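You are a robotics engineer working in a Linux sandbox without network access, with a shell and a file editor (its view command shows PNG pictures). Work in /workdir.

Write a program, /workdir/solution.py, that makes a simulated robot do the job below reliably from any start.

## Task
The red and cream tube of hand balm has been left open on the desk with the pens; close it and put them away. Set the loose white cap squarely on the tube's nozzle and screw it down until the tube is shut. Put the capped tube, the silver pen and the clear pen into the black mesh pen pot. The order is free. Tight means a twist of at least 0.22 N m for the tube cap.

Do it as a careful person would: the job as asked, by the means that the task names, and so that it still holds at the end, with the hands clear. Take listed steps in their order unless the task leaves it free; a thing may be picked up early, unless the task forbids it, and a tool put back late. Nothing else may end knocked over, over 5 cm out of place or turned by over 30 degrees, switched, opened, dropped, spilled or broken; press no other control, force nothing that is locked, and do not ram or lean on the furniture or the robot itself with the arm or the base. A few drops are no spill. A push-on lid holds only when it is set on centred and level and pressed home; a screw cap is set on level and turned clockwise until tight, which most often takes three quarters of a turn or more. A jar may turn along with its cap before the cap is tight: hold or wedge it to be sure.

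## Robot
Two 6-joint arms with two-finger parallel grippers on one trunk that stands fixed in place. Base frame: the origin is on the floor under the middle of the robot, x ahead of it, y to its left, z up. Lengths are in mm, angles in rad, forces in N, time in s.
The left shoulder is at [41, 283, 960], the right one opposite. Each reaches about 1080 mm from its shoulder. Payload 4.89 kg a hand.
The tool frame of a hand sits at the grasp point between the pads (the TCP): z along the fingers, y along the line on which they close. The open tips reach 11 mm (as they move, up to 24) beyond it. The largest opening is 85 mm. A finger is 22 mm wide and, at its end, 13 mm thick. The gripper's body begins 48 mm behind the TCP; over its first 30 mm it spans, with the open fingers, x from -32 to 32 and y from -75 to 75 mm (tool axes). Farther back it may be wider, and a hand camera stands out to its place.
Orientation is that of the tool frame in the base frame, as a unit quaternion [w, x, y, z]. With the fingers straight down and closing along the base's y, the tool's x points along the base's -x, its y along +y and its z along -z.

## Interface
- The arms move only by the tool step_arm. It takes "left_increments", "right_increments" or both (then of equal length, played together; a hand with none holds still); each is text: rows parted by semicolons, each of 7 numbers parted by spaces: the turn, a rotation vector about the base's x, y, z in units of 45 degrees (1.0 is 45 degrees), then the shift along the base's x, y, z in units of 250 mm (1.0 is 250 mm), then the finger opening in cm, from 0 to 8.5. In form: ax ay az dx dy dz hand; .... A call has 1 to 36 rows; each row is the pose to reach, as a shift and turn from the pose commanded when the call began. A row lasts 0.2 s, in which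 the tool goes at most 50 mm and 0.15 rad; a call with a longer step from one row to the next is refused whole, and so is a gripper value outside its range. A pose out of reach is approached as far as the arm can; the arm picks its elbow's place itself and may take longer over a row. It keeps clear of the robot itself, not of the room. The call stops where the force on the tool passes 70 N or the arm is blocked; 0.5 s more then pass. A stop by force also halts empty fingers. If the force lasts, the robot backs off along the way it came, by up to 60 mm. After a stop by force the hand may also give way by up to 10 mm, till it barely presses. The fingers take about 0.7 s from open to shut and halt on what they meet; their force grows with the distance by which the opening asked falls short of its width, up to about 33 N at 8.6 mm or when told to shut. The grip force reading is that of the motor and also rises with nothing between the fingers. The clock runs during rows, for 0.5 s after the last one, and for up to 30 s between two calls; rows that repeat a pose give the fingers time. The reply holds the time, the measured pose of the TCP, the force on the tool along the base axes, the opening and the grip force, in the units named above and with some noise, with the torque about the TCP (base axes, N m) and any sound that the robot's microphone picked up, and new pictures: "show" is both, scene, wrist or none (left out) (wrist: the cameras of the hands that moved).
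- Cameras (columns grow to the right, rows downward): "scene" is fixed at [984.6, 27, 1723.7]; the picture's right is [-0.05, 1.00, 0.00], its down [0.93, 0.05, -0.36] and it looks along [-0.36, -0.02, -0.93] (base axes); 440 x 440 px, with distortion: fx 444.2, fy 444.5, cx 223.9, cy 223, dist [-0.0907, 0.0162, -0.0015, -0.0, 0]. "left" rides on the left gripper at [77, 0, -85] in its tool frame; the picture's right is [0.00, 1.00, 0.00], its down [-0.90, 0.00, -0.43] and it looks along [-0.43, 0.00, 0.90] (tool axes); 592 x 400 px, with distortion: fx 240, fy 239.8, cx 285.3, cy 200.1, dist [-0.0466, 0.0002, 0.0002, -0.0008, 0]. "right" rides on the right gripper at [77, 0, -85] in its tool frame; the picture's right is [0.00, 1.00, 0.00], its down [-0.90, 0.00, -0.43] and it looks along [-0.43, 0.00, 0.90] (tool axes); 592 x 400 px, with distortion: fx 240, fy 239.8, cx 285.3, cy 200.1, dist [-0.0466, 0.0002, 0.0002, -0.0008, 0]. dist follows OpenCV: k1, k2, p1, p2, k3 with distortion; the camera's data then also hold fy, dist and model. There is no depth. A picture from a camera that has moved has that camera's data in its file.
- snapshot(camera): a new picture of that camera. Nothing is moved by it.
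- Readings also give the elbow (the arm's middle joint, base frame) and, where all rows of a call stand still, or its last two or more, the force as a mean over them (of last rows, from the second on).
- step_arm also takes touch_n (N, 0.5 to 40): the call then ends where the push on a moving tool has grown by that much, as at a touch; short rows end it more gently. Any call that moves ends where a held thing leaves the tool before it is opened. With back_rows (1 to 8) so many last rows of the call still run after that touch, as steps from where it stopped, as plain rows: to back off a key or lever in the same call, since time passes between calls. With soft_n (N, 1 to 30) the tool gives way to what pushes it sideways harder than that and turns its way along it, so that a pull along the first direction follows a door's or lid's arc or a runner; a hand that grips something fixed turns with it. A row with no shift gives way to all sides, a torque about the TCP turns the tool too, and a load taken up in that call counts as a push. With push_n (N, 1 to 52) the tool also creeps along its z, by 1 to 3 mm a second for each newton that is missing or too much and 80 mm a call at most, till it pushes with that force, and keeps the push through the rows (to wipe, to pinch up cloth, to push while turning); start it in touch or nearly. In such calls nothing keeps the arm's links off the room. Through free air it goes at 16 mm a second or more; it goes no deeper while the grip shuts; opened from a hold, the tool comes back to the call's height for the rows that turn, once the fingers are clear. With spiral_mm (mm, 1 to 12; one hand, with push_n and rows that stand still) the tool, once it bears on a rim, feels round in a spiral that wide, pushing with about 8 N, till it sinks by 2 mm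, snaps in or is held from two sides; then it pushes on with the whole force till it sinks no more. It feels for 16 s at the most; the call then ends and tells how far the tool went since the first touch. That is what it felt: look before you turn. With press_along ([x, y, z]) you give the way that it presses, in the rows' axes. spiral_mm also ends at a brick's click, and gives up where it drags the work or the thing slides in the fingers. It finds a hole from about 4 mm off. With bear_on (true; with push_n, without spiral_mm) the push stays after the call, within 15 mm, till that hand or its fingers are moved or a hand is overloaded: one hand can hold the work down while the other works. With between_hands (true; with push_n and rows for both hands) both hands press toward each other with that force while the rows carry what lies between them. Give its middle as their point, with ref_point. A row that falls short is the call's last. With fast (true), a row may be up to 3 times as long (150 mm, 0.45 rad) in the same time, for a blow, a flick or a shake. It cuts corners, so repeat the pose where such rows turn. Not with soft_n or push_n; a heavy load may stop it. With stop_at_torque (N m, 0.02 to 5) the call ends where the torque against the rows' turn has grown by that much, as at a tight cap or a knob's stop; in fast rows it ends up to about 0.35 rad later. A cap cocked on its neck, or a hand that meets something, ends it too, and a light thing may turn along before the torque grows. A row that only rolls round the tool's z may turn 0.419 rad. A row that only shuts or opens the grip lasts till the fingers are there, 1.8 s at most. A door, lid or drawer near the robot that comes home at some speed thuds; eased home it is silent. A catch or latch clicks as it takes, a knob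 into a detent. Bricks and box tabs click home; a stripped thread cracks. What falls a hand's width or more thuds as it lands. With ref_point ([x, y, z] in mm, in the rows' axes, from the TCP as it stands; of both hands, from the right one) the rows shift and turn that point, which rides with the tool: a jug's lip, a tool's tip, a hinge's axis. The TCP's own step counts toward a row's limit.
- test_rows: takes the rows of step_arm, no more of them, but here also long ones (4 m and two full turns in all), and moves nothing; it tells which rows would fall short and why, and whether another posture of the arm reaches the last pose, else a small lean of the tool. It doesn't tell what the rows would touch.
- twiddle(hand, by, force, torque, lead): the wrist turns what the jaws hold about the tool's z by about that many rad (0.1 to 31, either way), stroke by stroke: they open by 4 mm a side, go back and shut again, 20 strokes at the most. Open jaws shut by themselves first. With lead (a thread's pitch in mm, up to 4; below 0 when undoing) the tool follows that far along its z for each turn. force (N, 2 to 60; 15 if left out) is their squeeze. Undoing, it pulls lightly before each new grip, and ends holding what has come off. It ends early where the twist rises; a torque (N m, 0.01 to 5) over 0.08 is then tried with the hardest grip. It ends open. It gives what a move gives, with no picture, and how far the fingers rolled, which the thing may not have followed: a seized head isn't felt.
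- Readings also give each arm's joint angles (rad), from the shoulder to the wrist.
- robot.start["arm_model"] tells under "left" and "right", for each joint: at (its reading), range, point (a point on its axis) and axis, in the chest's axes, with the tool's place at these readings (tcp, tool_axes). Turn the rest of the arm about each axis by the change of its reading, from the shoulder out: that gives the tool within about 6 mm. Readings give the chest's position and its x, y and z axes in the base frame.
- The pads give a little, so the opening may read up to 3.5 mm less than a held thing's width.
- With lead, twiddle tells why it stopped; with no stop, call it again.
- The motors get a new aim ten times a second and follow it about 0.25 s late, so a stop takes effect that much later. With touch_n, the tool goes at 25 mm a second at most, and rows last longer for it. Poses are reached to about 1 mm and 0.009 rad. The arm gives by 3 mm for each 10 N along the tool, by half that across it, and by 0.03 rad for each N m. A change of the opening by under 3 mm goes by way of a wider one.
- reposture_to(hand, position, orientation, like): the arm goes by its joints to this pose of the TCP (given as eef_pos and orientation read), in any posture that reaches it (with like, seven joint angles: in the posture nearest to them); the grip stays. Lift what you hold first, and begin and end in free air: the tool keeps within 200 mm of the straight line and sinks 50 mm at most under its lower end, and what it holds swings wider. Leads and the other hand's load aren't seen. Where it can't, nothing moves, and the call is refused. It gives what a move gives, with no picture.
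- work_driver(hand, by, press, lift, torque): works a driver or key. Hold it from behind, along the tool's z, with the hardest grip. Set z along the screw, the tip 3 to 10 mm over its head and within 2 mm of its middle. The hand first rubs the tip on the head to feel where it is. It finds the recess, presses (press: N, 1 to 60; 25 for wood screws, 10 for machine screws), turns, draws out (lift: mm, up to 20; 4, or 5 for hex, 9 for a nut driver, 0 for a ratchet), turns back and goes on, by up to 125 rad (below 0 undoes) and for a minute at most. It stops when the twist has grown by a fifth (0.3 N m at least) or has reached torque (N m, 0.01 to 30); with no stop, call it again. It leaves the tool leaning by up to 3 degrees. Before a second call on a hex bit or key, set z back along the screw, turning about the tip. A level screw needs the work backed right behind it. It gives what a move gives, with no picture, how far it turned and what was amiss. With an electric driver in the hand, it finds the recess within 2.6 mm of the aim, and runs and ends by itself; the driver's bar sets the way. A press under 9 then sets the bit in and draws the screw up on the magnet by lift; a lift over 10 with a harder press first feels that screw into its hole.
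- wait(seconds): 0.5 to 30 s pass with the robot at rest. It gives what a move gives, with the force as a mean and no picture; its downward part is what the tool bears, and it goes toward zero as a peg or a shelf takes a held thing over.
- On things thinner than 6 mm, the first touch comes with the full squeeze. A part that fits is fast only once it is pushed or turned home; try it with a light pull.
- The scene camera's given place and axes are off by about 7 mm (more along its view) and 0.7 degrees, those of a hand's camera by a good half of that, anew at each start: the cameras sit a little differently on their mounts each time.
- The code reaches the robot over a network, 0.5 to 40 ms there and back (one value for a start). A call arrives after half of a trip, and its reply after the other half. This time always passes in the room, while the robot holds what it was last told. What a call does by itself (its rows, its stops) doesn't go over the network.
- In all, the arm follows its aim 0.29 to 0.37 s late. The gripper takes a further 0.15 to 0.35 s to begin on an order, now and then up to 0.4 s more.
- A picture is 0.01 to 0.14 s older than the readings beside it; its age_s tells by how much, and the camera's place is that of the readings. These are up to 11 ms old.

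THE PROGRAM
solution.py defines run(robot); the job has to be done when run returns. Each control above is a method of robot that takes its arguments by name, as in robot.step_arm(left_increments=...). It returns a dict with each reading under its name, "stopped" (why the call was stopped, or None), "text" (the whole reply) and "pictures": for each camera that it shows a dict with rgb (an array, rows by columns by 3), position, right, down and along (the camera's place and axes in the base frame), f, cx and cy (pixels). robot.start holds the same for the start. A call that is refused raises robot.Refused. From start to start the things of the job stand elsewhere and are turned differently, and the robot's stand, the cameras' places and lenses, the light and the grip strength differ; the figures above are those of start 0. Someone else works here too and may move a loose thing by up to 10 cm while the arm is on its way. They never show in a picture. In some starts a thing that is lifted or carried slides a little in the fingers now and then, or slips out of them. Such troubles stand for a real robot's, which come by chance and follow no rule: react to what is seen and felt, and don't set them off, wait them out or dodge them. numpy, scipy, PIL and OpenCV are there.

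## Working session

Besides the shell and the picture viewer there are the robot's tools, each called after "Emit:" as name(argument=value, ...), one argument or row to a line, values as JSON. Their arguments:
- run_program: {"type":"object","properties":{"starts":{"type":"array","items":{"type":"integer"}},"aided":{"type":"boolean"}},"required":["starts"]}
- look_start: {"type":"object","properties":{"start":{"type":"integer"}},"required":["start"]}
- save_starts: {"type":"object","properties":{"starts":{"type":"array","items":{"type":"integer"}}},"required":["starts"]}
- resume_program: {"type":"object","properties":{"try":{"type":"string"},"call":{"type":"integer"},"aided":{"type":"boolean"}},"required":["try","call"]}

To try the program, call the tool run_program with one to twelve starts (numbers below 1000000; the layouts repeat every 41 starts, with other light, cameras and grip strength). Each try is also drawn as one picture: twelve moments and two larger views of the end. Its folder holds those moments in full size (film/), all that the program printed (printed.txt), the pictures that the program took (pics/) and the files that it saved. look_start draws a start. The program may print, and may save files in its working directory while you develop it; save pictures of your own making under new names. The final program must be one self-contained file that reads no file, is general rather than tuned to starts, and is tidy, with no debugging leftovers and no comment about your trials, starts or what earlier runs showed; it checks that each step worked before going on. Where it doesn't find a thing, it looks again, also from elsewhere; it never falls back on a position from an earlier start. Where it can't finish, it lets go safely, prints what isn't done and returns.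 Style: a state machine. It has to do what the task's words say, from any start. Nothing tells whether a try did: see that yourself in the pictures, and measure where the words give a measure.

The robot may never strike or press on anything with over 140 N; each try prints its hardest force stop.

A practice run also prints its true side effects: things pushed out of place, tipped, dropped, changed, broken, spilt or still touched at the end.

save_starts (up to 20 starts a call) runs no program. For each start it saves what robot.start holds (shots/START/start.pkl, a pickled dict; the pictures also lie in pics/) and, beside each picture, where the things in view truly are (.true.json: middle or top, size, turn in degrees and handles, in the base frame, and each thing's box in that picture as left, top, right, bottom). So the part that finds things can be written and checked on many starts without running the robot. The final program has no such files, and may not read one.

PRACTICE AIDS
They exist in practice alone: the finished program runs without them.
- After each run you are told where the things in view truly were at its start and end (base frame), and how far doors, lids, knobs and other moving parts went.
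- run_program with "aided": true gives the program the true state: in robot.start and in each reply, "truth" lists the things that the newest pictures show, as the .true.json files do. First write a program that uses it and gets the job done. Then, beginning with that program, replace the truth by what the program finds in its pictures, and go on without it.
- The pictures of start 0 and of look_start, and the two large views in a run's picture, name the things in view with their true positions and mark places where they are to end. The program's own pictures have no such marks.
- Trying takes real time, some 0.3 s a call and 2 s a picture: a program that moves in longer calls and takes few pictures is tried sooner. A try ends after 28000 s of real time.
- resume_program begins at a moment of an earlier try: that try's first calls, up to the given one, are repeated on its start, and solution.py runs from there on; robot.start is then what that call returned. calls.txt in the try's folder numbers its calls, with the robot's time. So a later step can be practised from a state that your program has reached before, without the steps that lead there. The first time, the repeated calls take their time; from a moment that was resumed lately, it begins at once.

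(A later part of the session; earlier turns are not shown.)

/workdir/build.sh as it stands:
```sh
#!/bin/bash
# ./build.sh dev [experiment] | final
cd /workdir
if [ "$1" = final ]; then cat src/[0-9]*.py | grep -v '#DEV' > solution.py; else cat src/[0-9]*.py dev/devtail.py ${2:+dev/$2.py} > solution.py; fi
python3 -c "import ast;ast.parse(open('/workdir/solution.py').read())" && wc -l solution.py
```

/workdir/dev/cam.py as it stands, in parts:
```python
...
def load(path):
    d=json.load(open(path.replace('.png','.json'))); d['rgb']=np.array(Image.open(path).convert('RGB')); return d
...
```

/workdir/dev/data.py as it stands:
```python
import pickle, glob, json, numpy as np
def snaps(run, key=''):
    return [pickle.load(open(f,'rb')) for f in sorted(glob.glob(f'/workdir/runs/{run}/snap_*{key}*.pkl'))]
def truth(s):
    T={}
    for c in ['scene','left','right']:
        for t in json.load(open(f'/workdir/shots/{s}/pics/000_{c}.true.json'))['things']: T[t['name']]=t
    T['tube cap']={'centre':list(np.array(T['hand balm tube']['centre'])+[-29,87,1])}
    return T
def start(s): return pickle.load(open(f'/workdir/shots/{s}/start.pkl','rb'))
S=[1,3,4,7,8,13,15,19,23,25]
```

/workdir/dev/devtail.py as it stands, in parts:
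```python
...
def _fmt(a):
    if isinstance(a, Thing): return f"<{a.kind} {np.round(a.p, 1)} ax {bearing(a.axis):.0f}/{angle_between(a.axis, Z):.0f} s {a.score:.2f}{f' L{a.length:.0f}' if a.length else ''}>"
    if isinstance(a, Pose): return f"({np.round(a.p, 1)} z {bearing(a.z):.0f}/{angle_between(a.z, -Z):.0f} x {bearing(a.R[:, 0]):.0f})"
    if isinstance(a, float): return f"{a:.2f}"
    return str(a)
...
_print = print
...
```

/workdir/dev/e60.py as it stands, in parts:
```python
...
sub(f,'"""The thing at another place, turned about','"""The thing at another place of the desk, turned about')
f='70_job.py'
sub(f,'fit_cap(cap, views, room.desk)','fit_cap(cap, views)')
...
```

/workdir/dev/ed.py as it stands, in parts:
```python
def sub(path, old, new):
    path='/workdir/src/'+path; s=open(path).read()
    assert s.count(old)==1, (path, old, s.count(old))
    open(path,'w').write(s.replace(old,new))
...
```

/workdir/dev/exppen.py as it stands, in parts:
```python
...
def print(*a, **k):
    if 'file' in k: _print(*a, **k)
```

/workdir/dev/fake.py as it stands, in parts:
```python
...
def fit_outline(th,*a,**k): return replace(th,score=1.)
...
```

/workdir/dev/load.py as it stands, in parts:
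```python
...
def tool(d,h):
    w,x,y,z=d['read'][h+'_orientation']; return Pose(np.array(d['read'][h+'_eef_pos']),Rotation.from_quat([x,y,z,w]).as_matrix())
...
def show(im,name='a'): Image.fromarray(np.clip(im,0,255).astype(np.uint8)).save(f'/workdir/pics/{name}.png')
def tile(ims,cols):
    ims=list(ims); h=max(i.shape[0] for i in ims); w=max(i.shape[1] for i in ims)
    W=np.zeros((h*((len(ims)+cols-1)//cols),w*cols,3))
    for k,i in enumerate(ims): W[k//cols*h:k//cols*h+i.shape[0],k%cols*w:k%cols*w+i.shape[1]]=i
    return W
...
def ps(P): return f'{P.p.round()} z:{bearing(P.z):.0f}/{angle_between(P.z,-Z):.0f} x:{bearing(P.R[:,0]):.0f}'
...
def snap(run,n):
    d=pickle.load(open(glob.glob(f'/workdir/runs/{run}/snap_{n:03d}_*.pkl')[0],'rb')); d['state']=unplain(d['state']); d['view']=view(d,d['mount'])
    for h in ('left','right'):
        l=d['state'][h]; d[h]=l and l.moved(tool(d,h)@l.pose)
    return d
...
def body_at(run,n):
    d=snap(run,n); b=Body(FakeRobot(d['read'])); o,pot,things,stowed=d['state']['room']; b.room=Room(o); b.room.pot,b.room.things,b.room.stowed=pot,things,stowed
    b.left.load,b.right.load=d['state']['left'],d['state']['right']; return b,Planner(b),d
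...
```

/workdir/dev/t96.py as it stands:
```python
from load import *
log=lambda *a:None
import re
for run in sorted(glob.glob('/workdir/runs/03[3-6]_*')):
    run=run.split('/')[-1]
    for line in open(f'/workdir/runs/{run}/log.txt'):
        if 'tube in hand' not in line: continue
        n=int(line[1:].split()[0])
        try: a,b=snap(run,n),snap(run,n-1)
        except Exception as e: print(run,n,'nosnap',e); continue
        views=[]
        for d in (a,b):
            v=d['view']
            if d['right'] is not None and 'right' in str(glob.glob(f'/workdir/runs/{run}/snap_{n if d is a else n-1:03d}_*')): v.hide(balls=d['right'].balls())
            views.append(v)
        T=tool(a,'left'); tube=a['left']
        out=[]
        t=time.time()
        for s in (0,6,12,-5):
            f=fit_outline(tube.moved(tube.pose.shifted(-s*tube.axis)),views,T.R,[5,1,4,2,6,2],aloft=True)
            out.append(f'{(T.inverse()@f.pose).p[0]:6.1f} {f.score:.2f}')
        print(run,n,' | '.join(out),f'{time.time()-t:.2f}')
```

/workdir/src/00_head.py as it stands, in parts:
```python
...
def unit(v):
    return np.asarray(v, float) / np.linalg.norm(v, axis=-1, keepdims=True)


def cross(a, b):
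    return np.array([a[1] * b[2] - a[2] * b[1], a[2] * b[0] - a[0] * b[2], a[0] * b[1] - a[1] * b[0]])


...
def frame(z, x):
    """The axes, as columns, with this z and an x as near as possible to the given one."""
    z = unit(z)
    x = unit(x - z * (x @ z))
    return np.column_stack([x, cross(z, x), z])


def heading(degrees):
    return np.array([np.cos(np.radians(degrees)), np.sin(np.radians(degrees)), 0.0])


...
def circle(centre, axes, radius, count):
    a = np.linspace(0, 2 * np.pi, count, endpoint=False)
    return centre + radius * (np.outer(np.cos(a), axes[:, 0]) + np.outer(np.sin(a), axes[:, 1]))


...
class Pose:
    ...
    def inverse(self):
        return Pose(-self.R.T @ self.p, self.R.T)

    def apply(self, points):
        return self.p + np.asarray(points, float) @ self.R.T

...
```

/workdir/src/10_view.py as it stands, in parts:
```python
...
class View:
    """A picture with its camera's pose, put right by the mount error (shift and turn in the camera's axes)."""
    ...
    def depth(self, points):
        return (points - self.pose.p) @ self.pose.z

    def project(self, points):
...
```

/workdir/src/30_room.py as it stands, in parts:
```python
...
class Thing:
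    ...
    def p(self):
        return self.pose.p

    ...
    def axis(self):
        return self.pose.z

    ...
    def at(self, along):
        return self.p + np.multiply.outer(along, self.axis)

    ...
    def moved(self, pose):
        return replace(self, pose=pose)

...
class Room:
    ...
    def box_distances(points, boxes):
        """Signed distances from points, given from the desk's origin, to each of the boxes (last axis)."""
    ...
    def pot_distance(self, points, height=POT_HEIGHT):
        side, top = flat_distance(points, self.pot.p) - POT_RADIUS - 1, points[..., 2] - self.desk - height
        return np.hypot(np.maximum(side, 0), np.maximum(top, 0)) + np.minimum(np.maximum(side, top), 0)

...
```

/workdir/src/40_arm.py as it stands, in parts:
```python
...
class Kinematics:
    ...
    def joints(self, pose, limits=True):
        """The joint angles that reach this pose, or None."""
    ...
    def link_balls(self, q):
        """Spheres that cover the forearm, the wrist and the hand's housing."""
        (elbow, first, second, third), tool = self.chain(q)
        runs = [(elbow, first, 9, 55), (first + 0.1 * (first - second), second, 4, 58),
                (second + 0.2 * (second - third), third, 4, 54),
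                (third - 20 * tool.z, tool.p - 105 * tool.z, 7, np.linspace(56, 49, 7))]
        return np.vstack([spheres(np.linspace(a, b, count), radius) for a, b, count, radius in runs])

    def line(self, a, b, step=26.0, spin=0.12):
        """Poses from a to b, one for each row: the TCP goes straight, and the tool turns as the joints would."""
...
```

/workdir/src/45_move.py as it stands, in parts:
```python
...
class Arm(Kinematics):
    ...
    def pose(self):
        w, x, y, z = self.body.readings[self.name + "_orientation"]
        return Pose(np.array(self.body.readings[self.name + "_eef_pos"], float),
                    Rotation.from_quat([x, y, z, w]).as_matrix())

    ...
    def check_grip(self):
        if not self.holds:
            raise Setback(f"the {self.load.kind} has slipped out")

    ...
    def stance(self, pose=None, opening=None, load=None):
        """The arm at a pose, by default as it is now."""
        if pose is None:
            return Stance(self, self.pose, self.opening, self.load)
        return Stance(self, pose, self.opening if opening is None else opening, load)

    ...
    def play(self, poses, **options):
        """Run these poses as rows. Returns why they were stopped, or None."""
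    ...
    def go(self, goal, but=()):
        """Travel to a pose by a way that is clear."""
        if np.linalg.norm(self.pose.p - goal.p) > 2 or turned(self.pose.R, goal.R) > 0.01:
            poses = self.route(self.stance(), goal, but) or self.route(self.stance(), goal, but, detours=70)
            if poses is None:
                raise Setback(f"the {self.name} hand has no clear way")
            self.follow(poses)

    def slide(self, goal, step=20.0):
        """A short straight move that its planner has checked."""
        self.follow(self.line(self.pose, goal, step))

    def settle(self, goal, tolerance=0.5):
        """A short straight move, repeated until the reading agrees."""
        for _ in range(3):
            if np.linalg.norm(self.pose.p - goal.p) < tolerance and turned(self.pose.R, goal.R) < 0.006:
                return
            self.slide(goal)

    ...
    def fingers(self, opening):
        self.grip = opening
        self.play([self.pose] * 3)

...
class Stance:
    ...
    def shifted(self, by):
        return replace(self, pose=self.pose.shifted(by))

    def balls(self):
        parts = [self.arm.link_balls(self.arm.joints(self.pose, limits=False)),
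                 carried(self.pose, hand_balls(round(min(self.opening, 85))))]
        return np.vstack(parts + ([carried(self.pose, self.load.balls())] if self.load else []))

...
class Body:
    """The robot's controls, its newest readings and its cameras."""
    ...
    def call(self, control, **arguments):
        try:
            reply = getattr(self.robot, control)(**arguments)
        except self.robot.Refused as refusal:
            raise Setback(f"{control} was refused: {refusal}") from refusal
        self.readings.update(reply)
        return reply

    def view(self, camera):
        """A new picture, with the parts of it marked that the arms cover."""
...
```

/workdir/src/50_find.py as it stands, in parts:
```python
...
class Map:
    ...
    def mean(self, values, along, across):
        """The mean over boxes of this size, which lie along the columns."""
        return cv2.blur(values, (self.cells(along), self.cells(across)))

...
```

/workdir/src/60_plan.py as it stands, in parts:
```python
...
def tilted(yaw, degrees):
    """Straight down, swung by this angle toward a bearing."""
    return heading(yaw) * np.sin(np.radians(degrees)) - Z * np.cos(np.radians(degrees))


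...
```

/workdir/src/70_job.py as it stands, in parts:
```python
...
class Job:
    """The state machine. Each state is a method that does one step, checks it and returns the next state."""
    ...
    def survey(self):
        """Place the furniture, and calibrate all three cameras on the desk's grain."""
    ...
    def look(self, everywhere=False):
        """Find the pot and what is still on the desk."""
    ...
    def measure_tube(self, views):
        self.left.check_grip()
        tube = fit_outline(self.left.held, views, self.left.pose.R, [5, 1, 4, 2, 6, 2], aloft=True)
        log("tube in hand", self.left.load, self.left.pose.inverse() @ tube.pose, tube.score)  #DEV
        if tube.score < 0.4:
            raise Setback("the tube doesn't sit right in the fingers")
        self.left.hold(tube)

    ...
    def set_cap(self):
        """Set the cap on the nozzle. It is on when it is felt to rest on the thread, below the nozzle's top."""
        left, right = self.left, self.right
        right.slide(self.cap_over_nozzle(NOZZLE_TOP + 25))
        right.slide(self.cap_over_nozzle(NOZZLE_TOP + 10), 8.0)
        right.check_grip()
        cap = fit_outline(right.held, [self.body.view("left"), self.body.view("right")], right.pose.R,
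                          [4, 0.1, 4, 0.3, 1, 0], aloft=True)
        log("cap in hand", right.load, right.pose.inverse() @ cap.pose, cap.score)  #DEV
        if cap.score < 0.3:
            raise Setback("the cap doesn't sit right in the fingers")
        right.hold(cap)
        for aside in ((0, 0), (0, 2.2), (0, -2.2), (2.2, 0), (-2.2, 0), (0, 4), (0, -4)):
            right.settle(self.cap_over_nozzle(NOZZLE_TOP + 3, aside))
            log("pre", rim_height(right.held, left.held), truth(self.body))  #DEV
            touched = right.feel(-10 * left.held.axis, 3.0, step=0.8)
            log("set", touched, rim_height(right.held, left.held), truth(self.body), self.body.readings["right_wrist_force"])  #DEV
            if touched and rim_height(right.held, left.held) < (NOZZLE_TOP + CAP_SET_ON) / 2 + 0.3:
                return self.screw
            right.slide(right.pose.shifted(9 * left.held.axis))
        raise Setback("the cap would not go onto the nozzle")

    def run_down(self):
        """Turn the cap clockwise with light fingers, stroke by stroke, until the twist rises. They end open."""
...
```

```bash
cd /workdir/dev; sed -i "s#for run in sorted(glob.glob('/workdir/runs/03\[3-6\]_\*')):#for run in sorted(os.path.dirname(f) for f in glob.glob('/workdir/runs/03[0-6]_*/log.txt')):#; s/^import re/import re,os/" t96.py; python3 t96.py 2>&1 | tail -75
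```

```text
031_start17 90  -15.4 0.88 |  -15.4 0.86 |  -25.8 0.51 |  -15.4 0.86 0.09
031_start17 104  -17.1 0.71 |  -15.0 0.72 |  -33.0 0.36 |  -14.5 0.45 0.08
031_start17 210  -16.1 0.70 |  -16.4 0.78 |  -33.7 0.55 |  -16.1 0.72 0.07
031_start17 224  -15.9 0.85 |  -15.9 0.87 |  -35.9 0.53 |  -15.7 0.81 0.07
031_start18 90  -15.3 0.86 |  -15.3 0.85 |  -26.3 0.43 |  -15.3 0.85 0.09
031_start18 104  -14.9 0.76 |   -9.1 0.56 |  -20.7 0.40 |  -14.9 0.78 0.08
031_start20 84  -15.6 0.83 |  -15.6 0.82 |  -26.0 0.57 |  -15.6 0.85 0.09
031_start20 95  -15.1 0.83 |  -15.1 0.90 |  -27.2 0.77 |  -15.1 0.88 0.08
032_start24 132  -14.9 0.84 |  -14.9 0.84 |  -24.8 0.46 |  -14.9 0.84 0.09
032_start24 147  -14.9 0.78 |  -14.9 0.79 |  -25.3 0.62 |  -14.9 0.80 0.08
032_start26 87  -14.7 0.82 |  -14.7 0.81 |  -24.4 0.47 |  -14.7 0.82 0.09
032_start26 101  -14.6 0.67 |  -14.6 0.69 |  -21.0 0.51 |  -15.6 0.65 0.07
032_start28 88  -14.6 0.80 |  -14.6 0.81 |  -24.2 0.44 |  -14.6 0.78 0.09
032_start28 101  -14.8 0.88 |  -14.8 0.88 |  -26.0 0.53 |  -16.9 0.73 0.08
032_start29 67  -15.1 0.85 |  -15.1 0.86 |  -25.1 0.48 |  -14.4 0.78 0.09
032_start29 82  -15.4 0.84 |  -15.5 0.84 |  -32.6 0.47 |  -15.6 0.83 0.07
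032_start3 90  -15.1 0.78 |  -15.1 0.77 |  -25.4 0.42 |  -15.1 0.80 0.10
032_start3 115  -15.5 0.72 |  -18.1 0.71 |  -29.5 0.57 |  -17.5 0.72 0.07
034_start123 87  -16.8 0.83 |  -16.8 0.83 |  -26.8 0.47 |  -16.7 0.83 0.09
034_start123 100  -17.4 0.83 |  -18.1 0.85 |  -23.8 0.68 |  -17.3 0.84 0.08
034_start124 123  -20.3 0.81 |  -20.3 0.81 |  -25.3 0.56 |  -11.7 0.42 0.09
034_start124 136  -22.2 0.74 |  -22.5 0.73 |  -29.9 0.57 |  -19.9 0.83 0.07
034_start124 182  -18.2 0.80 |  -18.2 0.77 |  -30.1 0.45 |  -13.0 0.43 0.07
034_start124 194  -20.4 0.77 |  -20.4 0.75 |  -29.5 0.52 |  -20.5 0.70 0.07
034_start124 224  -16.8 0.74 |  -16.9 0.75 |  -29.7 0.45 |  -16.8 0.75 0.07
034_start124 238  -19.3 0.71 |  -19.6 0.73 |  -27.1 0.48 |  -19.7 0.81 0.07
034_start125 84  -16.7 0.83 |  -16.8 0.84 |  -27.4 0.46 |  -16.7 0.82 0.09
034_start125 98  -16.7 0.77 |  -16.7 0.75 |  -30.1 0.63 |  -16.7 0.75 0.08
034_start127 110  -15.3 0.85 |  -15.4 0.84 |  -24.9 0.48 |  -15.3 0.87 0.09
034_start127 125  -15.0 0.91 |  -15.0 0.88 |  -27.0 0.78 |  -14.9 0.91 0.08
034_start131 463  -16.2 0.89 |  -16.2 0.88 |  -27.4 0.50 |  -16.3 0.85 0.09
034_start131 478  -16.5 0.82 |  -19.5 0.68 |  -21.8 0.58 |  -16.6 0.77 0.07
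034_start132 102  -16.2 0.77 |  -16.2 0.78 |  -22.4 0.46 |  -16.2 0.76 0.09
034_start132 117  -15.5 0.75 |  -15.5 0.75 |  -20.0 0.56 |  -15.5 0.75 0.08
034_start138 61  -15.2 0.78 |  -15.2 0.79 |  -27.1 0.50 |  -15.2 0.80 0.09
034_start138 74  -15.6 0.73 |  -15.6 0.73 |  -33.0 0.39 |  -15.6 0.73 0.07
034_start86 481  -15.9 0.79 |  -16.1 0.76 |  -25.7 0.45 |  -16.1 0.76 0.09
034_start86 496  -15.4 0.79 |  -15.4 0.81 |  -20.3 0.58 |  -15.4 0.78 0.08
036_start164 87  -15.1 0.78 |  -15.1 0.79 |  -25.9 0.41 |  -15.0 0.80 0.09
036_start164 101  -15.0 0.78 |  -15.0 0.79 |  -27.9 0.67 |  -16.9 0.67 0.07
036_start165 88  -15.3 0.86 |  -15.3 0.85 |  -25.6 0.50 |  -15.3 0.86 0.09
036_start165 103  -14.9 0.86 |  -14.7 0.92 |  -20.4 0.53 |  -15.5 0.94 0.08
036_start166 90  -16.4 0.81 |  -16.4 0.80 |  -26.3 0.37 |  -16.3 0.81 0.09
036_start166 105  -16.0 0.83 |  -10.6 0.69 |  -21.4 0.48 |  -16.8 0.82 0.08
036_start166 140  -17.1 0.72 |  -17.2 0.73 |  -29.0 0.34 |  -17.1 0.71 0.07
036_start166 154  -17.0 0.77 |  -11.2 0.60 |  -20.2 0.48 |  -17.0 0.78 0.08
036_start169 110  -17.5 0.56 |  -23.1 0.82 |  -23.2 0.83 |  -15.9 0.55 0.09
036_start169 257  -18.7 0.86 |  -18.8 0.86 |  -28.0 0.43 |  -11.5 0.59 0.09
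036_start169 272  -18.5 0.88 |  -19.8 0.88 |  -11.1 0.58 |  -19.4 0.86 0.07
036_start170 97  -16.5 0.81 |  -16.5 0.81 |  -25.1 0.45 |  -16.5 0.82 0.09
036_start170 110  -16.5 0.87 |  -16.5 0.87 |  -26.8 0.64 |  -16.5 0.88 0.08
036_start170 179  -15.9 0.78 |  -15.9 0.77 |  -28.5 0.41 |  -15.9 0.78 0.07
036_start170 193  -15.8 0.89 |  -15.8 0.89 |  -21.1 0.52 |  -15.9 0.90 0.08
036_start171 130  -15.2 0.79 |  -15.2 0.79 |  -23.3 0.48 |  -15.2 0.82 0.09
036_start171 143  -14.8 0.85 |  -14.8 0.85 |  -21.9 0.60 |  -14.7 0.82 0.08
036_start174 85  -15.2 0.81 |  -15.2 0.81 |  -25.0 0.47 |  -15.3 0.80 0.09
036_start174 100  -14.7 0.76 |  -14.7 0.87 |  -27.2 0.65 |  -14.6 0.80 0.08
036_start175 84  -16.4 0.85 |  -16.3 0.83 |  -26.1 0.53 |  -16.3 0.83 0.09
036_start175 98  -16.5 0.84 |  -16.5 0.84 |  -27.0 0.74 |  -16.5 0.83 0.08
036_start176 87  -15.6 0.75 |  -15.7 0.76 |  -26.3 0.47 |  -15.6 0.75 0.09
036_start176 101  -16.0 0.81 |  -16.1 0.79 |  -26.8 0.74 |  -16.0 0.79 0.10
036_start177 87  -18.3 0.85 |  -18.3 0.85 |  -29.7 0.49 |  -18.2 0.85 0.09
036_start177 102  -17.7 0.85 |  -17.7 0.86 |  -28.7 0.69 |  -17.6 0.82 0.08
036_start177 137  -16.5 0.82 |  -16.6 0.80 |  -28.8 0.48 |  -16.5 0.82 0.07
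036_start177 151  -16.2 0.88 |  -16.2 0.90 |  -26.7 0.61 |  -16.2 0.87 0.08
036_start178 87  -21.2 0.84 |  -21.3 0.83 |  -21.3 0.82 |  -14.0 0.51 0.09
036_start178 102  -20.8 0.82 |  -20.8 0.82 |  -34.0 0.73 |  -20.8 0.82 0.08
036_start180 114  -15.4 0.84 |  -15.4 0.84 |  -25.8 0.51 |  -15.4 0.84 0.09
036_start180 127  -15.2 0.88 |  -15.2 0.86 |  -28.0 0.65 |  -15.2 0.86 0.08
```

```bash
cd /workdir/dev; cat ed.py; python3 - <<'E'
from ed import *
sub('70_job.py','''        self.left.check_grip()
        tube = fit_outline(self.left.held, views, self.left.pose.R, [5, 1, 4, 2, 6, 2], aloft=True)
''','''        """Measure how the tube sits in the left fingers. It may have slid down in them."""
        self.left.check_grip()
        held, axes = self.left.held, self.left.pose.R
        fits = [fit_outline(held.moved(held.pose.shifted(-slid * held.axis)), views, axes, [5, 1, 4, 2, 6, 2], True)
                for slid in (0, 6, 12)]
        tube = max(fits, key=lambda fit: fit.score - 0.012 * np.linalg.norm(fit.p - held.p))
''')
sub('70_job.py','''            right.slide(right.pose.shifted(9 * left.held.axis))
        raise''','''            right.slide(right.pose.shifted(9 * left.held.axis))
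            if not touched:
                break
        raise''')
E
grep -n "met something" ../runs/036_start166/log.txt ../runs/036_start166/printed.txt ../runs/035_start125/printed.txt; ls ../runs/036_start166 | grep -v snap_; grep -n "take right" -A8 ../runs/036_start166/log.txt | cut -c1-200 | head -40
```

```text
def sub(path, old, new):
    path='/workdir/src/'+path; s=open(path).read()
    assert s.count(old)==1, (path, old, s.count(old))
    open(path,'w').write(s.replace(old,new))
def between(path, a, b, new):
    """replace from the start of a up to (not including) b"""
    path='/workdir/src/'+path; s=open(path).read()
    assert s.count(a)==1, (path, a, s.count(a))
    i=s.index(a); j=s.index(b,i+len(a)) if b else len(s)
    open(path,'w').write(s[:i]+new+s[j:])
../runs/036_start166/log.txt:102:[250 497s] PRINT Setback: the fingers met something over the pen.
../runs/036_start166/log.txt:112:[267 535s] PRINT Setback: the fingers met something over the pen.
../runs/036_start166/printed.txt:3:Setback: the fingers met something over the pen.
../runs/036_start166/printed.txt:4:Setback: the fingers met something over the pen.
calls.txt
film
film.png
log.txt
pics
printed.txt
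solution.py
88:[218 433s] take right ([866.8 -47.2 778.9] z 75/18 x 75)
89-[221 443s] again <pen [879.1  -0.9 757.4] ax -105/90 s 1.00 L149> <pen [878.6  -0.8 757.4] ax -105/90 s 1.00 L149>
90-[227 452s] touch [1.  1.  0.1]
91-[231 457s] grip 10.60
92-[232 459s] PRINT Setback: the pen has slipped out.
93-[232 459s] STATE recover
94-[238 472s] STATE look
95-[239 472s] seen <pot [ 799.1 -145.8  752.9] ax 0/0 s 0.77> <pen [994.6 -35.4 757.4] ax 36/90 s 0.45 L153> <pen [871.7  -7.6 757.4] ax 76/90 s 0.44 L153> []
96-[239 472s] STATE choose
--
100:[242 480s] take right ([863.2 -49.4 778.9] z 75/18 x 75)
101-[245 490s] again <pen [875.3  -3.6 757.4] ax -105/90 s 1.00 L148> <pen [875.3  -3.6 757.4] ax -105/90 s 1.00 L148>
102-[250 497s] PRINT Setback: the fingers met something over the pen.
103-[250 497s] STATE recover
104-[257 512s] STATE look
105-[258 512s] seen <pot [ 799.5 -145.4  752.9] ax 0/0 s 0.73> <pen [994.6 -35.4 757.4] ax 36/90 s 0.45 L153> <pen [871.7  -7.6 757.4] ax 76/90 s 0.43 L153> []
106-[258 512s] STATE choose
107-[258 512s] STATE inspect_pen
108-[261 520s] pen <pen [874.9  -3.  757.4] ax -104/90 s 1.00 L149> -1.0300369
--
110:[261 520s] take right ([863.  -49.3 778.9] z 76/18 x 76)
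111-[264 531s] again <pen [874.9  -3.  757.4] ax -104/90 s 1.00 L149> <pen [875.4  -3.1 757.4] ax -105/90 s 1.00 L149>
112-[267 535s] PRINT Setback: the fingers met something over the pen.
113-[267 535s] STATE recover
114-[273 549s] STATE look
115-[274 549s] seen <pot [ 799.4 -145.4  752.9] ax 0/0 s 0.75> <pen [994.6 -35.4 757.4] ax 36/90 s 0.45 L153> <pen [871.7  -7.6 757.4] ax 76/90 s 0.43 L153> []
116-[274 549s] STATE choose
117-[274 549s] STATE inspect_pen
118-[277 557s] pen <pen [1004.2  -29.1  757.4] ax 36/90 s 1.00 L160> 1.3126793
--
142:[325 648s] take right ([ 924.4 -105.9  779.1] z 90/26 x 90)
143-[328 658s] again <pen [924.1 -49.2 757.4] ax -90/90 s 1.00 L160> <pen [924.1 -49.2 757.4] ax -90/90 s 1.00 L160>
144-[334 667s] touch [0.2 0.3 0.2]
145-[337 671s] grip 10.60
146-[338 673s] STATE stow
147-[338 673s] stow right ([ 771.6 -118.1  892.8] z 15/63 x -141) 110.00
148-[339 675s]   call step_arm stopped in row 8 (right hand): the held thing left the tool; the commanded pose is now the measured one []
149-[339 675s] SLIP <pen [897.4 -51.5 865.6] ax -77/85 s 1.00 L160> seam 14 edge 195 high 113
150-[339 675s] PRINT Setback: the right hand was stopped: stopped in row 8 (right hand): the held thing left the tool; the commanded pose is now the measured one.
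```

```bash
cd /workdir/dev; sed -n '243,252p;262,268p' ../runs/036_start166/calls.txt | cut -c1-260; ls ../runs/036_start166 | grep snap_2[2-6]; cat devtail.py | head -70
```

```text
243 485.4 s step_arm
244 490.5 s step_arm
245 490.5 s snapshot
246 491.9 s step_arm
247 493.1 s step_arm
248 494.4 s step_arm
249 495.6 s step_arm
250 497.1 s step_arm
251 498.7 s wait
252 500.3 s step_arm
262 525.6 s step_arm
263 530.6 s step_arm
264 530.7 s snapshot
265 532.1 s step_arm
266 533.3 s step_arm
267 534.9 s step_arm
268 536.4 s wait
snap_221_right.pkl
snap_239_scene.pkl
snap_242_right.pkl
snap_245_right.pkl
snap_258_scene.pkl
snap_261_right.pkl
snap_264_right.pkl


# ------------------------------------------------------------------ development hooks
import pickle
np.set_printoptions(suppress=True, precision=1, linewidth=200)
_B = [None]
def _fmt(a):
    if isinstance(a, Thing): return f"<{a.kind} {np.round(a.p, 1)} ax {bearing(a.axis):.0f}/{angle_between(a.axis, Z):.0f} s {a.score:.2f}{f' L{a.length:.0f}' if a.length else ''}>"
    if isinstance(a, Pose): return f"({np.round(a.p, 1)} z {bearing(a.z):.0f}/{angle_between(a.z, -Z):.0f} x {bearing(a.R[:, 0]):.0f})"
    if isinstance(a, float): return f"{a:.2f}"
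    return str(a)
def log(*a):
    b = _B[0]
    with open('log.txt', 'a') as f: print(f"[{getattr(b, 'n', 0)} {b.readings.get('t', 0):.0f}s]", *map(_fmt, a), file=f)
def truth(body):
    T = {t['name']: t for t in body.readings.get('truth') or []}
    return ' '.join(f"{k}:{T[k]['centre']}t{T[k].get('tilt')}" for k in ('hand balm tube', 'tube cap') if k in T)
_init, _call, _view = Body.__init__, Body.call, Body.view
def _init2(self, robot):
    _init(self, robot); self.n = 0; _B[0] = self
def _call2(self, control, **kw):
    self.n += 1
    r = _call(self, control, **kw); self.reply = r
    extra = [l for l in r.get('text', '').split('\n') if l.startswith(('sound', 'heard')) or 'sound' in l]
    if extra or (r.get('stopped') and 'touch_n' not in kw): log('  call', control, r.get('stopped'), extra)
    if 'left the tool' in (r.get('stopped') or ''):
        for a in (self.left, self.right):
            if a.load and a.name in r['stopped']: log('SLIP', a.held, f'seam {bearing(a.held.pose.R[:, 0]):.0f} edge {self.room.from_edge(a.held.p):.0f} high {a.held.p[2] - self.room.desk:.0f}')
    return r
def _view2(self, camera):
    v = _view(self, camera)
    st = dict(room=None if self.room is None else (self.room.origin, self.room.pot and vars(self.room.pot), [vars(t) for t in self.room.things], [vars(t) for t in self.room.stowed]), left=self.left.load and vars(self.left.load), right=self.right.load and vars(self.right.load))
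    def plain(x):
        if isinstance(x, Pose): return ('Pose', x.p, x.R)
        if isinstance(x, dict): return {k: plain(v) for k, v in x.items()}
        if isinstance(x, (list, tuple)): return [plain(v) for v in x]
        return x
    pickle.dump(dict(pic=self.reply['pictures'][camera], cam=camera, mount=self.mounts[camera], read={k: v for k, v in self.readings.items() if k != 'pictures'}, truth=self.reply.get('truth'), state=plain(st)), open(f'snap_{self.n:03d}_{camera}.pkl', 'wb'))
    return v
Body.__init__, Body.call, Body.view = _init2, _call2, _view2
_print = print
def print(*a, **k):
    if 'file' not in k: log('PRINT', *a)
    if 'file' not in k and 'fell short' in a[0]: log('TEXT', _B[0].reply['text'][:700].replace('\n', ' | '))
    _print(*a, **k)
_run = run
def run(robot):
    try: _run(robot)
    except SystemExit: pass
```

```bash
cd /workdir/dev; cat > t97.py <<'E'
from load import *
log=lambda *a:None
b,P,d=body_at('036_start166',245)
arm=b.right; pose=arm.pose.shifted(-(45-8)*Z); room=b.room
print(ps(pose), room.pot.p, [ (t.kind,t.p.round(),t.axis.round(2)) for t in room.stowed], [(t['name'],t['centre'],t.get('tilt')) for t in d['truth'] or []])
st=arm.stance(pose,26.0)
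B=st.balls(); n=len(arm.link_balls(arm.joints(pose)))
g=room.pot_distance(B[:,:3])-B[:,3]
for i in np.argsort(g)[:5]: print('pot',i<n,pose.inverse().apply(B[i,:3]).round(),B[i,3],g[i].round(1))
for t in room.stowed:
    o=t.balls(); G=cdist(B[:,:3],o[:,:3])-B[:,3:]-o[:,3]; i,j=np.unravel_index(G.argmin(),G.shape); print(t.kind,G.min(),pose.inverse().apply(B[i,:3]).round(),B[i,3],pose.inverse().apply(o[j,:3]).round())
rim=circle(room.pot.at(98.),np.eye(3),40,36); L=pose.inverse().apply(rim); r=np.hypot(L[:,0],L[:,1]); print(L[np.argsort(r)[:5]].round())
g=room.box_distances(B[:,:3]-room.origin,room.FURNITURE)-B[:,3:]; print(g.min(0).round())
v=d['view']; show(cv2.resize(v.rgb,None,fx=1.6,fy=1.6))
E
python3 t97.py
```

```text
[862. -48. 789.] z:75/18 x:75 [ 799.11 -145.79  752.89] [('tube', array([ 805., -151.,  808.]), array([ 0.16, -0.13,  0.98]))] [('hand balm tube', [812.0, -155.0, 799.0], 9), ('pen pot', [800.0, -144.0, 802.0], 0), ('silver pen', [876.0, 0.0, 758.0], 0), ('clear pen', [1003.0, -29.0, 758.0], 0), ('silver pen button', [858.0, -69.0, 758.0], None), ('tube cap', [818.0, -160.0, 852.0], 9), ('clear pen button', [1067.0, 16.0, 758.0], None), ('mic gain knob', [1095.0, -43.0, 780.0], None), ('line gain knob', [1094.0, -88.0, 780.0], None), ('volume knob', [1096.0, 27.0, 778.0], None), ('mouse', [1078.0, -203.0, 774.0], 0), ('mouse click button', [1098.0, -180.0, 780.0], None), ('sticky note pad', [1046.0, 168.0, 757.0], 0), ('audio interface', [1152.0, -40.0, 777.0], 0), ('mouse menu button', [1108.0, -204.0, 780.0], None), ('mouse pad', [1086.0, -227.0, 754.0], 0)]
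pot True [   0.    0. -105.] 49.0 10.4
pot False [-32. -34. -85.] 0.0 16.2
pot False [-32. -48. -85.] 0.0 17.2
pot False [-32. -34. -73.] 0.0 17.2
pot False [-32. -20. -85.] 0.0 18.1
tube 35.00098572992721 [   0.    0. -105.] 49.0 [ -93.  -20. -100.]
[[-52. -19. -82.]
 [-50. -26. -81.]
 [-55. -13. -83.]
 [-49. -33. -81.]
 [-60.  -8. -84.]]
[ 10. 173. 285. 106. 129. 162. 195. 235. 341. 484. 175. 218. 181.]
```

View /workdir/pics/a.png

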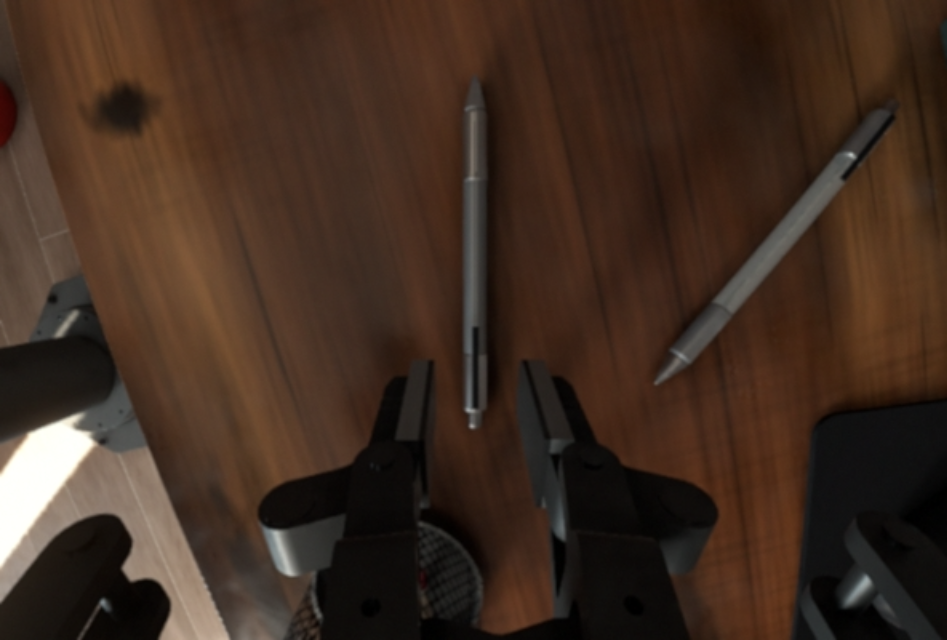

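```bash
cd /workdir/dev; cat > t98.py <<'E'
from load import *
log=lambda *a:None
import os
ims=[]
cands=[]
for f in sorted(glob.glob('/workdir/runs/036_start16[4-6]/snap_*_left.pkl')+glob.glob('/workdir/runs/036_start16[4-6]/snap_*_right.pkl')):
    d=pickle.load(open(f,'rb')); o='left' if d['cam']=='right' else 'right'
    v=View(d['pic'],d['mount']); T=tool(d,o); c=T.apply([0,0,-90.])
    if v.depth(c[None])[0]<50: continue
    px=v.project(c[None])[0]
    if 60<px[0]<530 and 40<px[1]<360:
        s=T.R.T@unit(c-v.pose.p); cands.append((f,round(np.linalg.norm(c-v.pose.p)),s.round(2),px.round()))
for c in cands: print(c)
E
python3 t98.py | cut -c15-
```

```text
s/036_start164/snap_086_right.pkl', 237, array([-0.78, -0.33, -0.53]), array([403., 182.]))
s/036_start164/snap_091_right.pkl', 250, array([-0.58, -0.02, -0.82]), array([286., 297.]))
s/036_start164/snap_101_right.pkl', 244, array([-0.55, -0.01, -0.84]), array([285., 306.]))
s/036_start165/snap_087_right.pkl', 237, array([-0.79, -0.31, -0.53]), array([406., 178.]))
s/036_start165/snap_092_right.pkl', 247, array([-0.6 , -0.01, -0.8 ]), array([285., 295.]))
s/036_start165/snap_103_right.pkl', 240, array([-0.57, -0.01, -0.82]), array([285., 304.]))
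s/036_start165/snap_212_right.pkl', 610, array([ 0.6 ,  0.73, -0.33]), array([326., 304.]))
s/036_start166/snap_089_right.pkl', 235, array([-0.77, -0.3 , -0.57]), array([418., 178.]))
s/036_start166/snap_094_right.pkl', 243, array([-0.57,  0.03, -0.82]), array([291., 302.]))
s/036_start166/snap_105_right.pkl', 237, array([-0.55,  0.02, -0.83]), array([292., 309.]))
s/036_start166/snap_139_right.pkl', 234, array([-0.76, -0.31, -0.57]), array([420., 177.]))
s/036_start166/snap_154_right.pkl', 235, array([-0.54,  0.02, -0.84]), array([292., 310.]))
```

```bash
cd /workdir/dev; cat > t98.py <<'E'
from load import *
log=lambda *a:None
ims=[]
for run,n in (('036_start165',87),('036_start165',92)):
    d=snap(run,n); v=d['view']; T=tool(d,'left'); c=v.project(T.apply([[0,0,-100.]]))[0]; half,scale=120,2.2
    im=cv2.warpAffine((np.clip(v.rgb/255,0,1)**0.5*255).astype(np.float32),np.array([[scale,0,(half-c[0])*scale],[0,scale,(half-c[1])*scale]]),(int(2*half*scale),)*2,flags=cv2.INTER_CUBIC)
    for z,r,col in ((-85,40,(0,255,0)),(-120,40,(255,255,0)),(-155,50,(255,0,255))):
        for q in (v.project(T.apply(circle(np.array([0,0,z]),np.eye(3),r,60)))-c+half)*scale: cv2.circle(im,(int(q[0]),int(q[1])),1,col,-1)
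    ims.append(im)
show(tile(ims,2))
E
python3 t98.py
```

```text
(no output)
```

View /workdir/pics/a.png

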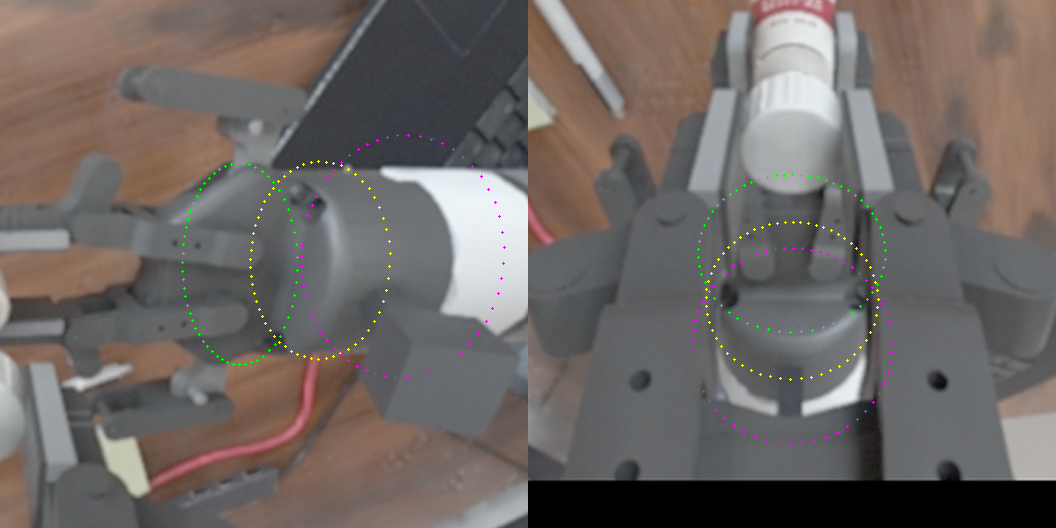

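```bash
cd /workdir/dev; grep -B3 "met something" ../runs/0[23]*/log.txt | grep -v STATE | cut -c9-170 | tail -60; cat exppen.py | head -30
```

```text
034_start125/log.txt-[178 377s] take right ([864.3 -50.6 778.6] z 69/18 x 69)
034_start125/log.txt-[182 388s] again <pen [881.   -6.4 757.1] ax -111/90 s 1.00 L148> <pen [881.   -6.4 757.1] ax -111/90 s 1.00 L148>
034_start125/log.txt:[185 392s] PRINT Setback: the fingers met something over the pen.

036_start166/log.txt-[242 480s] take right ([863.2 -49.4 778.9] z 75/18 x 75)
036_start166/log.txt-[245 490s] again <pen [875.3  -3.6 757.4] ax -105/90 s 1.00 L148> <pen [875.3  -3.6 757.4] ax -105/90 s 1.00 L148>
036_start166/log.txt:[250 497s] PRINT Setback: the fingers met something over the pen.

036_start166/log.txt-[261 520s] take right ([863.  -49.3 778.9] z 76/18 x 76)
036_start166/log.txt-[264 531s] again <pen [874.9  -3.  757.4] ax -104/90 s 1.00 L149> <pen [875.4  -3.1 757.4] ax -105/90 s 1.00 L149>
036_start166/log.txt:[267 535s] PRINT Setback: the fingers met something over the pen.

_S = dict(n=0)
def stow(self):
    room, arm = self.room, self.left if self.left.load else self.right
    lean, tip = [(11, 115), (11, 45), (35, 115), (35, 45), (65, 115)][(_S['n'] + int(room.pot.p[1])) % 5]
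    best, L, now = None, arm.load.length, arm.joints(arm.pose, limits=False)
    for x, y, az, roll in itertools.product((160, 190), range(0, 200, 50), (-90, -60, 60, 90), range(0, 360, 30)):
        axis = -tilted(az + 180, lean)
        place = room.origin + [x, y, tip + L / 2 * axis[2]]
        pose = Pose(place, frame(axis, heading(az + 90)) @ turn(Z, roll)) @ arm.load.pose.inverse()
        q = arm.joints(pose)
        if q is None or q[4] < 0.4 or arm.stance(pose, 40, arm.load).gap(beside=arm.other.stance().balls()) < 20: continue
        free = min([flat_distance(t.balls()[:, :3], place).min() for t in room.things + [room.pot]] + [room.from_clutter(place) + 20])
        s = min(free, 110) + 0.3 * x - 8 * np.abs(q - now).max()
        if best is None or s > best[0]: best = s, pose, free
    if not best: raise SystemExit
    arm.go(best[1])
    held = arm.held
    name = 'silver pen' if L < 154 else 'clear pen'
    arm.release(50.0)
    self.body.call('wait', seconds=2.0)
    arm.go(arm.home)
    self.body.view('scene')
    T = {t['name']: t for t in self.body.readings.get('truth') or []}
    ds = sorted((np.array(T[n]['centre']) - held.p for n in ('silver pen', 'clear pen') if n in T and (not room.find('pen') or flat_distance(T[n]['centre'], room.find('pen')[0].p) > 25)), key=lambda d: np.hypot(*d[:2]))
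    b = bearing(held.axis)
    log('DROP', lean, tip, [(round(d @ heading(b)), round(d @ heading(b + 90))) for d in ds], 'FLOOR' * any(d[2] < -400 for d in ds))
    _S['n'] += 1
    self.troubles = []
    if _S['n'] >= 15: raise SystemExit
```

```bash
cd /workdir/dev; cat > exptouch.py <<'E'

def run(robot):
    b = Body(robot); arm = b.right; arm.grip = 26.0
    def rest():
        rs = [b.call('wait', seconds=1.0) for _ in range(3)]
        return np.mean([r['right_wrist_force'] for r in rs], 0), np.mean([r['right_ft_torque'] for r in rs], 0)
    np.set_printoptions(precision=3)
    f0, t0 = rest(); _print('start', _fmt(arm.pose), f0, t0)
    for k in range(3):
        st = arm.play(arm.line(arm.pose, arm.pose.shifted(-24 * Z), 2.0), touch_n=5)
        f, t = rest(); f -= f0; t -= t0
        _print(st, _fmt(arm.pose), f, t, 'tool f', arm.pose.R.T @ f, 'lever(tool)', arm.pose.R.T @ np.cross(f, t) / (f @ f) * 1000, b.readings['right_joint angles'])
        if st: break
    b.view('scene'); b.view('right')
E
cd ..; ./build.sh dev exptouch
```

```text
2300 solution.py
```

Emit:
resume_program(
  try="036_start166",
  call=249,
  aided=true,
)

```text
start 166: the program ran to its end; ended at 509 s after 13 calls; force stops 0; side effects: silver pen is still touched; picture: runs/040_start166/film.png
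truly, at the start (base frame, mm): hand balm tube middle [849.0, 93.0, 759.0], turned -1.0 degrees; pen pot middle [801.0, -143.0, 802.0], turned -121.0 degrees; silver pen middle [920.0, -58.0, 758.0], turned -90.0 degrees; clear pen middle [1003.0, -29.0, 758.0], turned 36.0 degrees
truly, at the end (base frame, mm): hand balm tube middle [779.0, 6.0, 759.0], turned -36.0 degrees; pen pot middle [859.0, -163.0, 802.0], turned -120.0 degrees; silver pen middle [871.0, 6.0, 757.0], turned -129.0 degrees; clear pen middle [1003.0, -29.0, 758.0], turned 36.0 degrees; tube cap middle [747.0, -37.0, 766.0], turned -46.0 degrees; mic gain knob middle [1095.0, -43.0, 780.0], turned to 0.0 degrees (shut 0.0, open 270.0); line gain knob middle [1094.0, -88.0, 780.0], turned to 0.0 degrees (shut 0.0, open 270.0); volume knob middle [1096.0, 27.0, 778.0], turned to 0.0 degrees (shut 0.0, open 270.0); mouse middle [1078.0, -203.0, 774.0], turned -66.0 degrees; mouse click button middle [1098.0, -180.0, 780.0], slid to -0.0 (shut 0.0, open 1.0); sticky note pad middle [1046.0, 168.0, 757.0], turned -87.0 degrees; mouse pad middle [1086.0, -227.0, 754.0], turned -100.0 degrees; audio interface middle [1152.0, -40.0, 777.0], turned -92.0 degrees; mouse menu button middle [1108.0, -204.0, 780.0], slid to -0.0 (shut 0.0, open 1.0); usb adapter middle [1137.0, 54.0, 918.0], turned -98.0 degrees; jack adapter middle [1138.0, 127.0, 919.0], turned -40.0 degrees
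truly, parts that move: volume knob turns from 0 (shut) to 270 (open) degrees: 0 at the start, 0 to 0 on the way, 0 at the end; mic gain knob turns from 0 (shut) to 270 (open) degrees: 0 at the start, 0 to 0 on the way, 0 at the end; line gain knob turns from 0 (shut) to 270 (open) degrees: 0 at the start, 0 to 0 on the way, 0 at the end; monitor screen turns from 0 (shut) to 16 (open) degrees: -0 at the start, -0 to -0 on the way, -0 at the end; mouse click button slides from 0 (shut) to 1 (open) mm: -0 at the start, -0 to -0 on the way, -0 at the end; laptop second ctrl key slides from 0 (shut) to 1 (open) mm: -0 at the start, -0 to -0 on the way, -0 at the end; laptop fn key slides from 0 (shut) to 1 (open) mm: -0 at the start, -0 to -0 on the way, -0 at the end; laptop second shift key slides from 0 (shut) to 1 (open) mm: -0 at the start, -0 to -0 on the way, -0 at the end
start ([863.4 -49.2 809.5] z 78/17 x 47) [ 0.267  0.3   -0.333] [0.007 0.013 0.003]
None ([862.4 -48.3 785.9] z 78/17 x 47) [ 0.033 -0.667  0.467] [-0.007 -0.02   0.013] tool f [-0.33   0.386 -0.636] lever(tool) [-5.308  5.107  5.856] [0.206, 1.077, 0.0, 0.904, 2.107, 1.297, 2.527]
stopped in row 4 (right hand): the force on the tool changed by as much as was asked; the commanded pose now lies on the row's line, as far along as the tool got ([862.9 -48.4 784.4] z 78/17 x 47) [-0.133 -0.467  0.633] [ 0.    -0.007  0.013] tool f [-0.257  0.108 -0.748] lever(tool) [ 0.256 -4.363 -0.715] [0.206, 1.08, 0.0, 0.904, 2.108, 1.297, 2.525]
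```

```bash
cd /workdir/dev; cat > exptouch.py <<'E'

def run(robot):
    job = Job(robot); job.survey(); job.look()
    b = job.body; arm = b.right; arm.grip = 26.0
    def rest():
        rs = [b.call('wait', seconds=1.0) for _ in range(3)]
        return np.mean([r['right_wrist_force'] for r in rs], 0), np.mean([r['right_ft_torque'] for r in rs], 0)
    np.set_printoptions(precision=3)
    job.room.things = []
    for p, yaw in (((863.2, -49.4), 75), ((864.3, -50.6), 69), ((860, -56), 70)):
        pose = Pose(np.r_[p, 778.9], frame(tilted(yaw, 18), heading(yaw)))
        arm.go(pose.shifted(45 * Z)); arm.slide(pose.shifted(26 * Z)); arm.settle(pose.shifted(26 * Z))
        f0, t0 = rest(); _print('start', _fmt(arm.pose), f0, t0)
        st = arm.play(arm.line(arm.pose, arm.pose.shifted(-20 * Z), 5.0), touch_n=4)
        for k in range(2):
            f, t = rest(); f -= f0; t -= t0
            _print(st and st[:50], _fmt(arm.pose), f, t, 'tool f', arm.pose.R.T @ f, 'lever(tool)', arm.pose.R.T @ np.cross(f, t) / (f @ f) * 1000, b.readings['right_joint angles'])
            if k == 0: st = arm.play(arm.line(arm.pose, arm.pose.shifted(-8 * Z), 1.0), touch_n=6)
        b.view('scene'); b.view('right')
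        arm.slide(pose.shifted(45 * Z))
E
cd ..; ./build.sh dev exptouch
```

```text
2306 solution.py
```

Emit:
run_program(
  starts=[166],
  aided=true,
)

```text
start 166: the program ran to its end; ended at 143 s after 88 calls; force stops 0; side effects: pen pot tipped; pen pot was pushed out of place; picture: runs/041_start166/film.png
truly, at the start (base frame, mm): hand balm tube middle [849.0, 93.0, 759.0], turned -1.0 degrees; pen pot middle [801.0, -143.0, 802.0], turned -121.0 degrees; silver pen middle [920.0, -58.0, 758.0], turned -90.0 degrees; clear pen middle [1003.0, -29.0, 758.0], turned 36.0 degrees
truly, at the end (base frame, mm): hand balm tube middle [849.0, 93.0, 759.0], turned -1.0 degrees; pen pot middle [910.0, -139.0, 792.0], turned 17.0 degrees; silver pen middle [927.0, -57.0, 758.0], turned -83.0 degrees; clear pen middle [1003.0, -29.0, 758.0], turned 36.0 degrees; silver pen button middle [936.0, -129.0, 758.0], slid to -0.0 (shut 0.0, open 4.0); clear pen button middle [1067.0, 16.0, 758.0], slid to -0.0 (shut 0.0, open 4.0); mic gain knob middle [1095.0, -43.0, 780.0], turned to 0.0 degrees (shut 0.0, open 270.0); line gain knob middle [1094.0, -88.0, 780.0], turned to 0.0 degrees (shut 0.0, open 270.0); tube cap middle [820.0, 180.0, 760.0], turned -90.0 degrees; volume knob middle [1096.0, 27.0, 778.0], turned to 0.0 degrees (shut 0.0, open 270.0); mouse middle [1078.0, -203.0, 774.0], turned -66.0 degrees; mouse click button middle [1098.0, -180.0, 780.0], slid to -0.0 (shut 0.0, open 1.0); mouse pad middle [1086.0, -227.0, 754.0], turned -100.0 degrees; mouse menu button middle [1108.0, -204.0, 780.0], slid to -0.0 (shut 0.0, open 1.0); audio interface middle [1152.0, -40.0, 777.0], turned -92.0 degrees; sticky note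 pad middle [1046.0, 168.0, 757.0], turned -87.0 degrees
truly, parts that move: volume knob turns from 0 (shut) to 270 (open) degrees: 0 at the start, 0 to 0 on the way, 0 at the end; mic gain knob turns from 0 (shut) to 270 (open) degrees: 0 at the start, 0 to 0 on the way, 0 at the end; line gain knob turns from 0 (shut) to 270 (open) degrees: 0 at the start, 0 to 0 on the way, 0 at the end; monitor screen turns from 0 (shut) to 16 (open) degrees: -0 at the start, -0 to -0 on the way, -0 at the end; mouse click button slides from 0 (shut) to 1 (open) mm: -0 at the start, -0 to -0 on the way, -0 at the end; monitor dimmer button slides from 0 (shut) to 2 (open) mm: -0 at the start, -0 to -0 on the way, -0 at the end; monitor brighter button slides from 0 (shut) to 2 (open) mm: -0 at the start, -0 to -0 on the way, -0 at the end; monitor power button slides from 0 (shut) to 2 (open) mm: -0 at the start, -0 to -0 on the way, -0 at the end
start ([864.1 -49.  804.9] z 76/18 x 75) [-0.133  0.533  0.333] [ 0.01  -0.017 -0.017]
None ([863.6 -48.9 784.7] z 76/18 x 75) [0.133 0.    0.   ] [-0.003  0.013  0.027] tool f [0.033 0.129 0.01 ] lever(tool) [-153.359   51.282 -154.438] [0.204, 1.073, 0.0, 0.922, 2.135, 1.293, 2.058]
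None ([865.  -48.9 778.9] z 75/18 x 75) [-1.233 -0.7    2.133] [-0.05  -0.017 -0.023] tool f [-0.297 -1.015 -2.333] lever(tool) [-17.691  12.995  -3.397] [0.204, 1.084, 0.0, 0.918, 2.143, 1.293, 2.058]
start ([864.  -51.3 805.4] z 69/18 x 69) [-0.267 -0.567 -0.133] [ 0.    -0.01  -0.013]
None ([863.  -50.7 784.2] z 69/18 x 69) [ 0.233  0.933 -0.033] [0.    0.02  0.033] tool f [ 0.901 -0.112  0.321] lever(tool) [ 5.574 35.059 -3.405] [0.208, 1.058, 0.0, 0.963, 2.196, 1.316, 2.164]
None ([863.9 -50.1 779.1] z 68/18 x 69) [1.967 0.4   3.3  ] [0.017 0.027 0.033] tool f [ 2.022  1.714 -2.809] lever(tool) [-1.387 -4.41  -3.688] [0.209, 1.066, 0.0, 0.962, 2.203, 1.314, 2.164]
start ([859.6 -55.7 804.7] z 71/18 x 70) [-0.067  0.567 -0.5  ] [ 0.    0.01 -0.02]
None ([859.7 -56.6 785.5] z 71/18 x 70) [ 0.3   -0.433  0.433] [-0.013  0.013  0.027] tool f [-0.156  0.426 -0.51 ] lever(tool) [-39.659 -25.03   -8.792] [0.197, 1.045, 0.0, 0.983, 2.19, 1.299, 2.138]
None ([859.9 -56.6 779. ] z 71/18 x 70) [-0.333  1.533  3.633] [ 0.013 -0.073  0.057] tool f [ 2.399 -0.84  -3.033] lever(tool) [11.182 19.774  3.369] [0.197, 1.054, 0.0, 0.988, 2.206, 1.299, 2.136]
```

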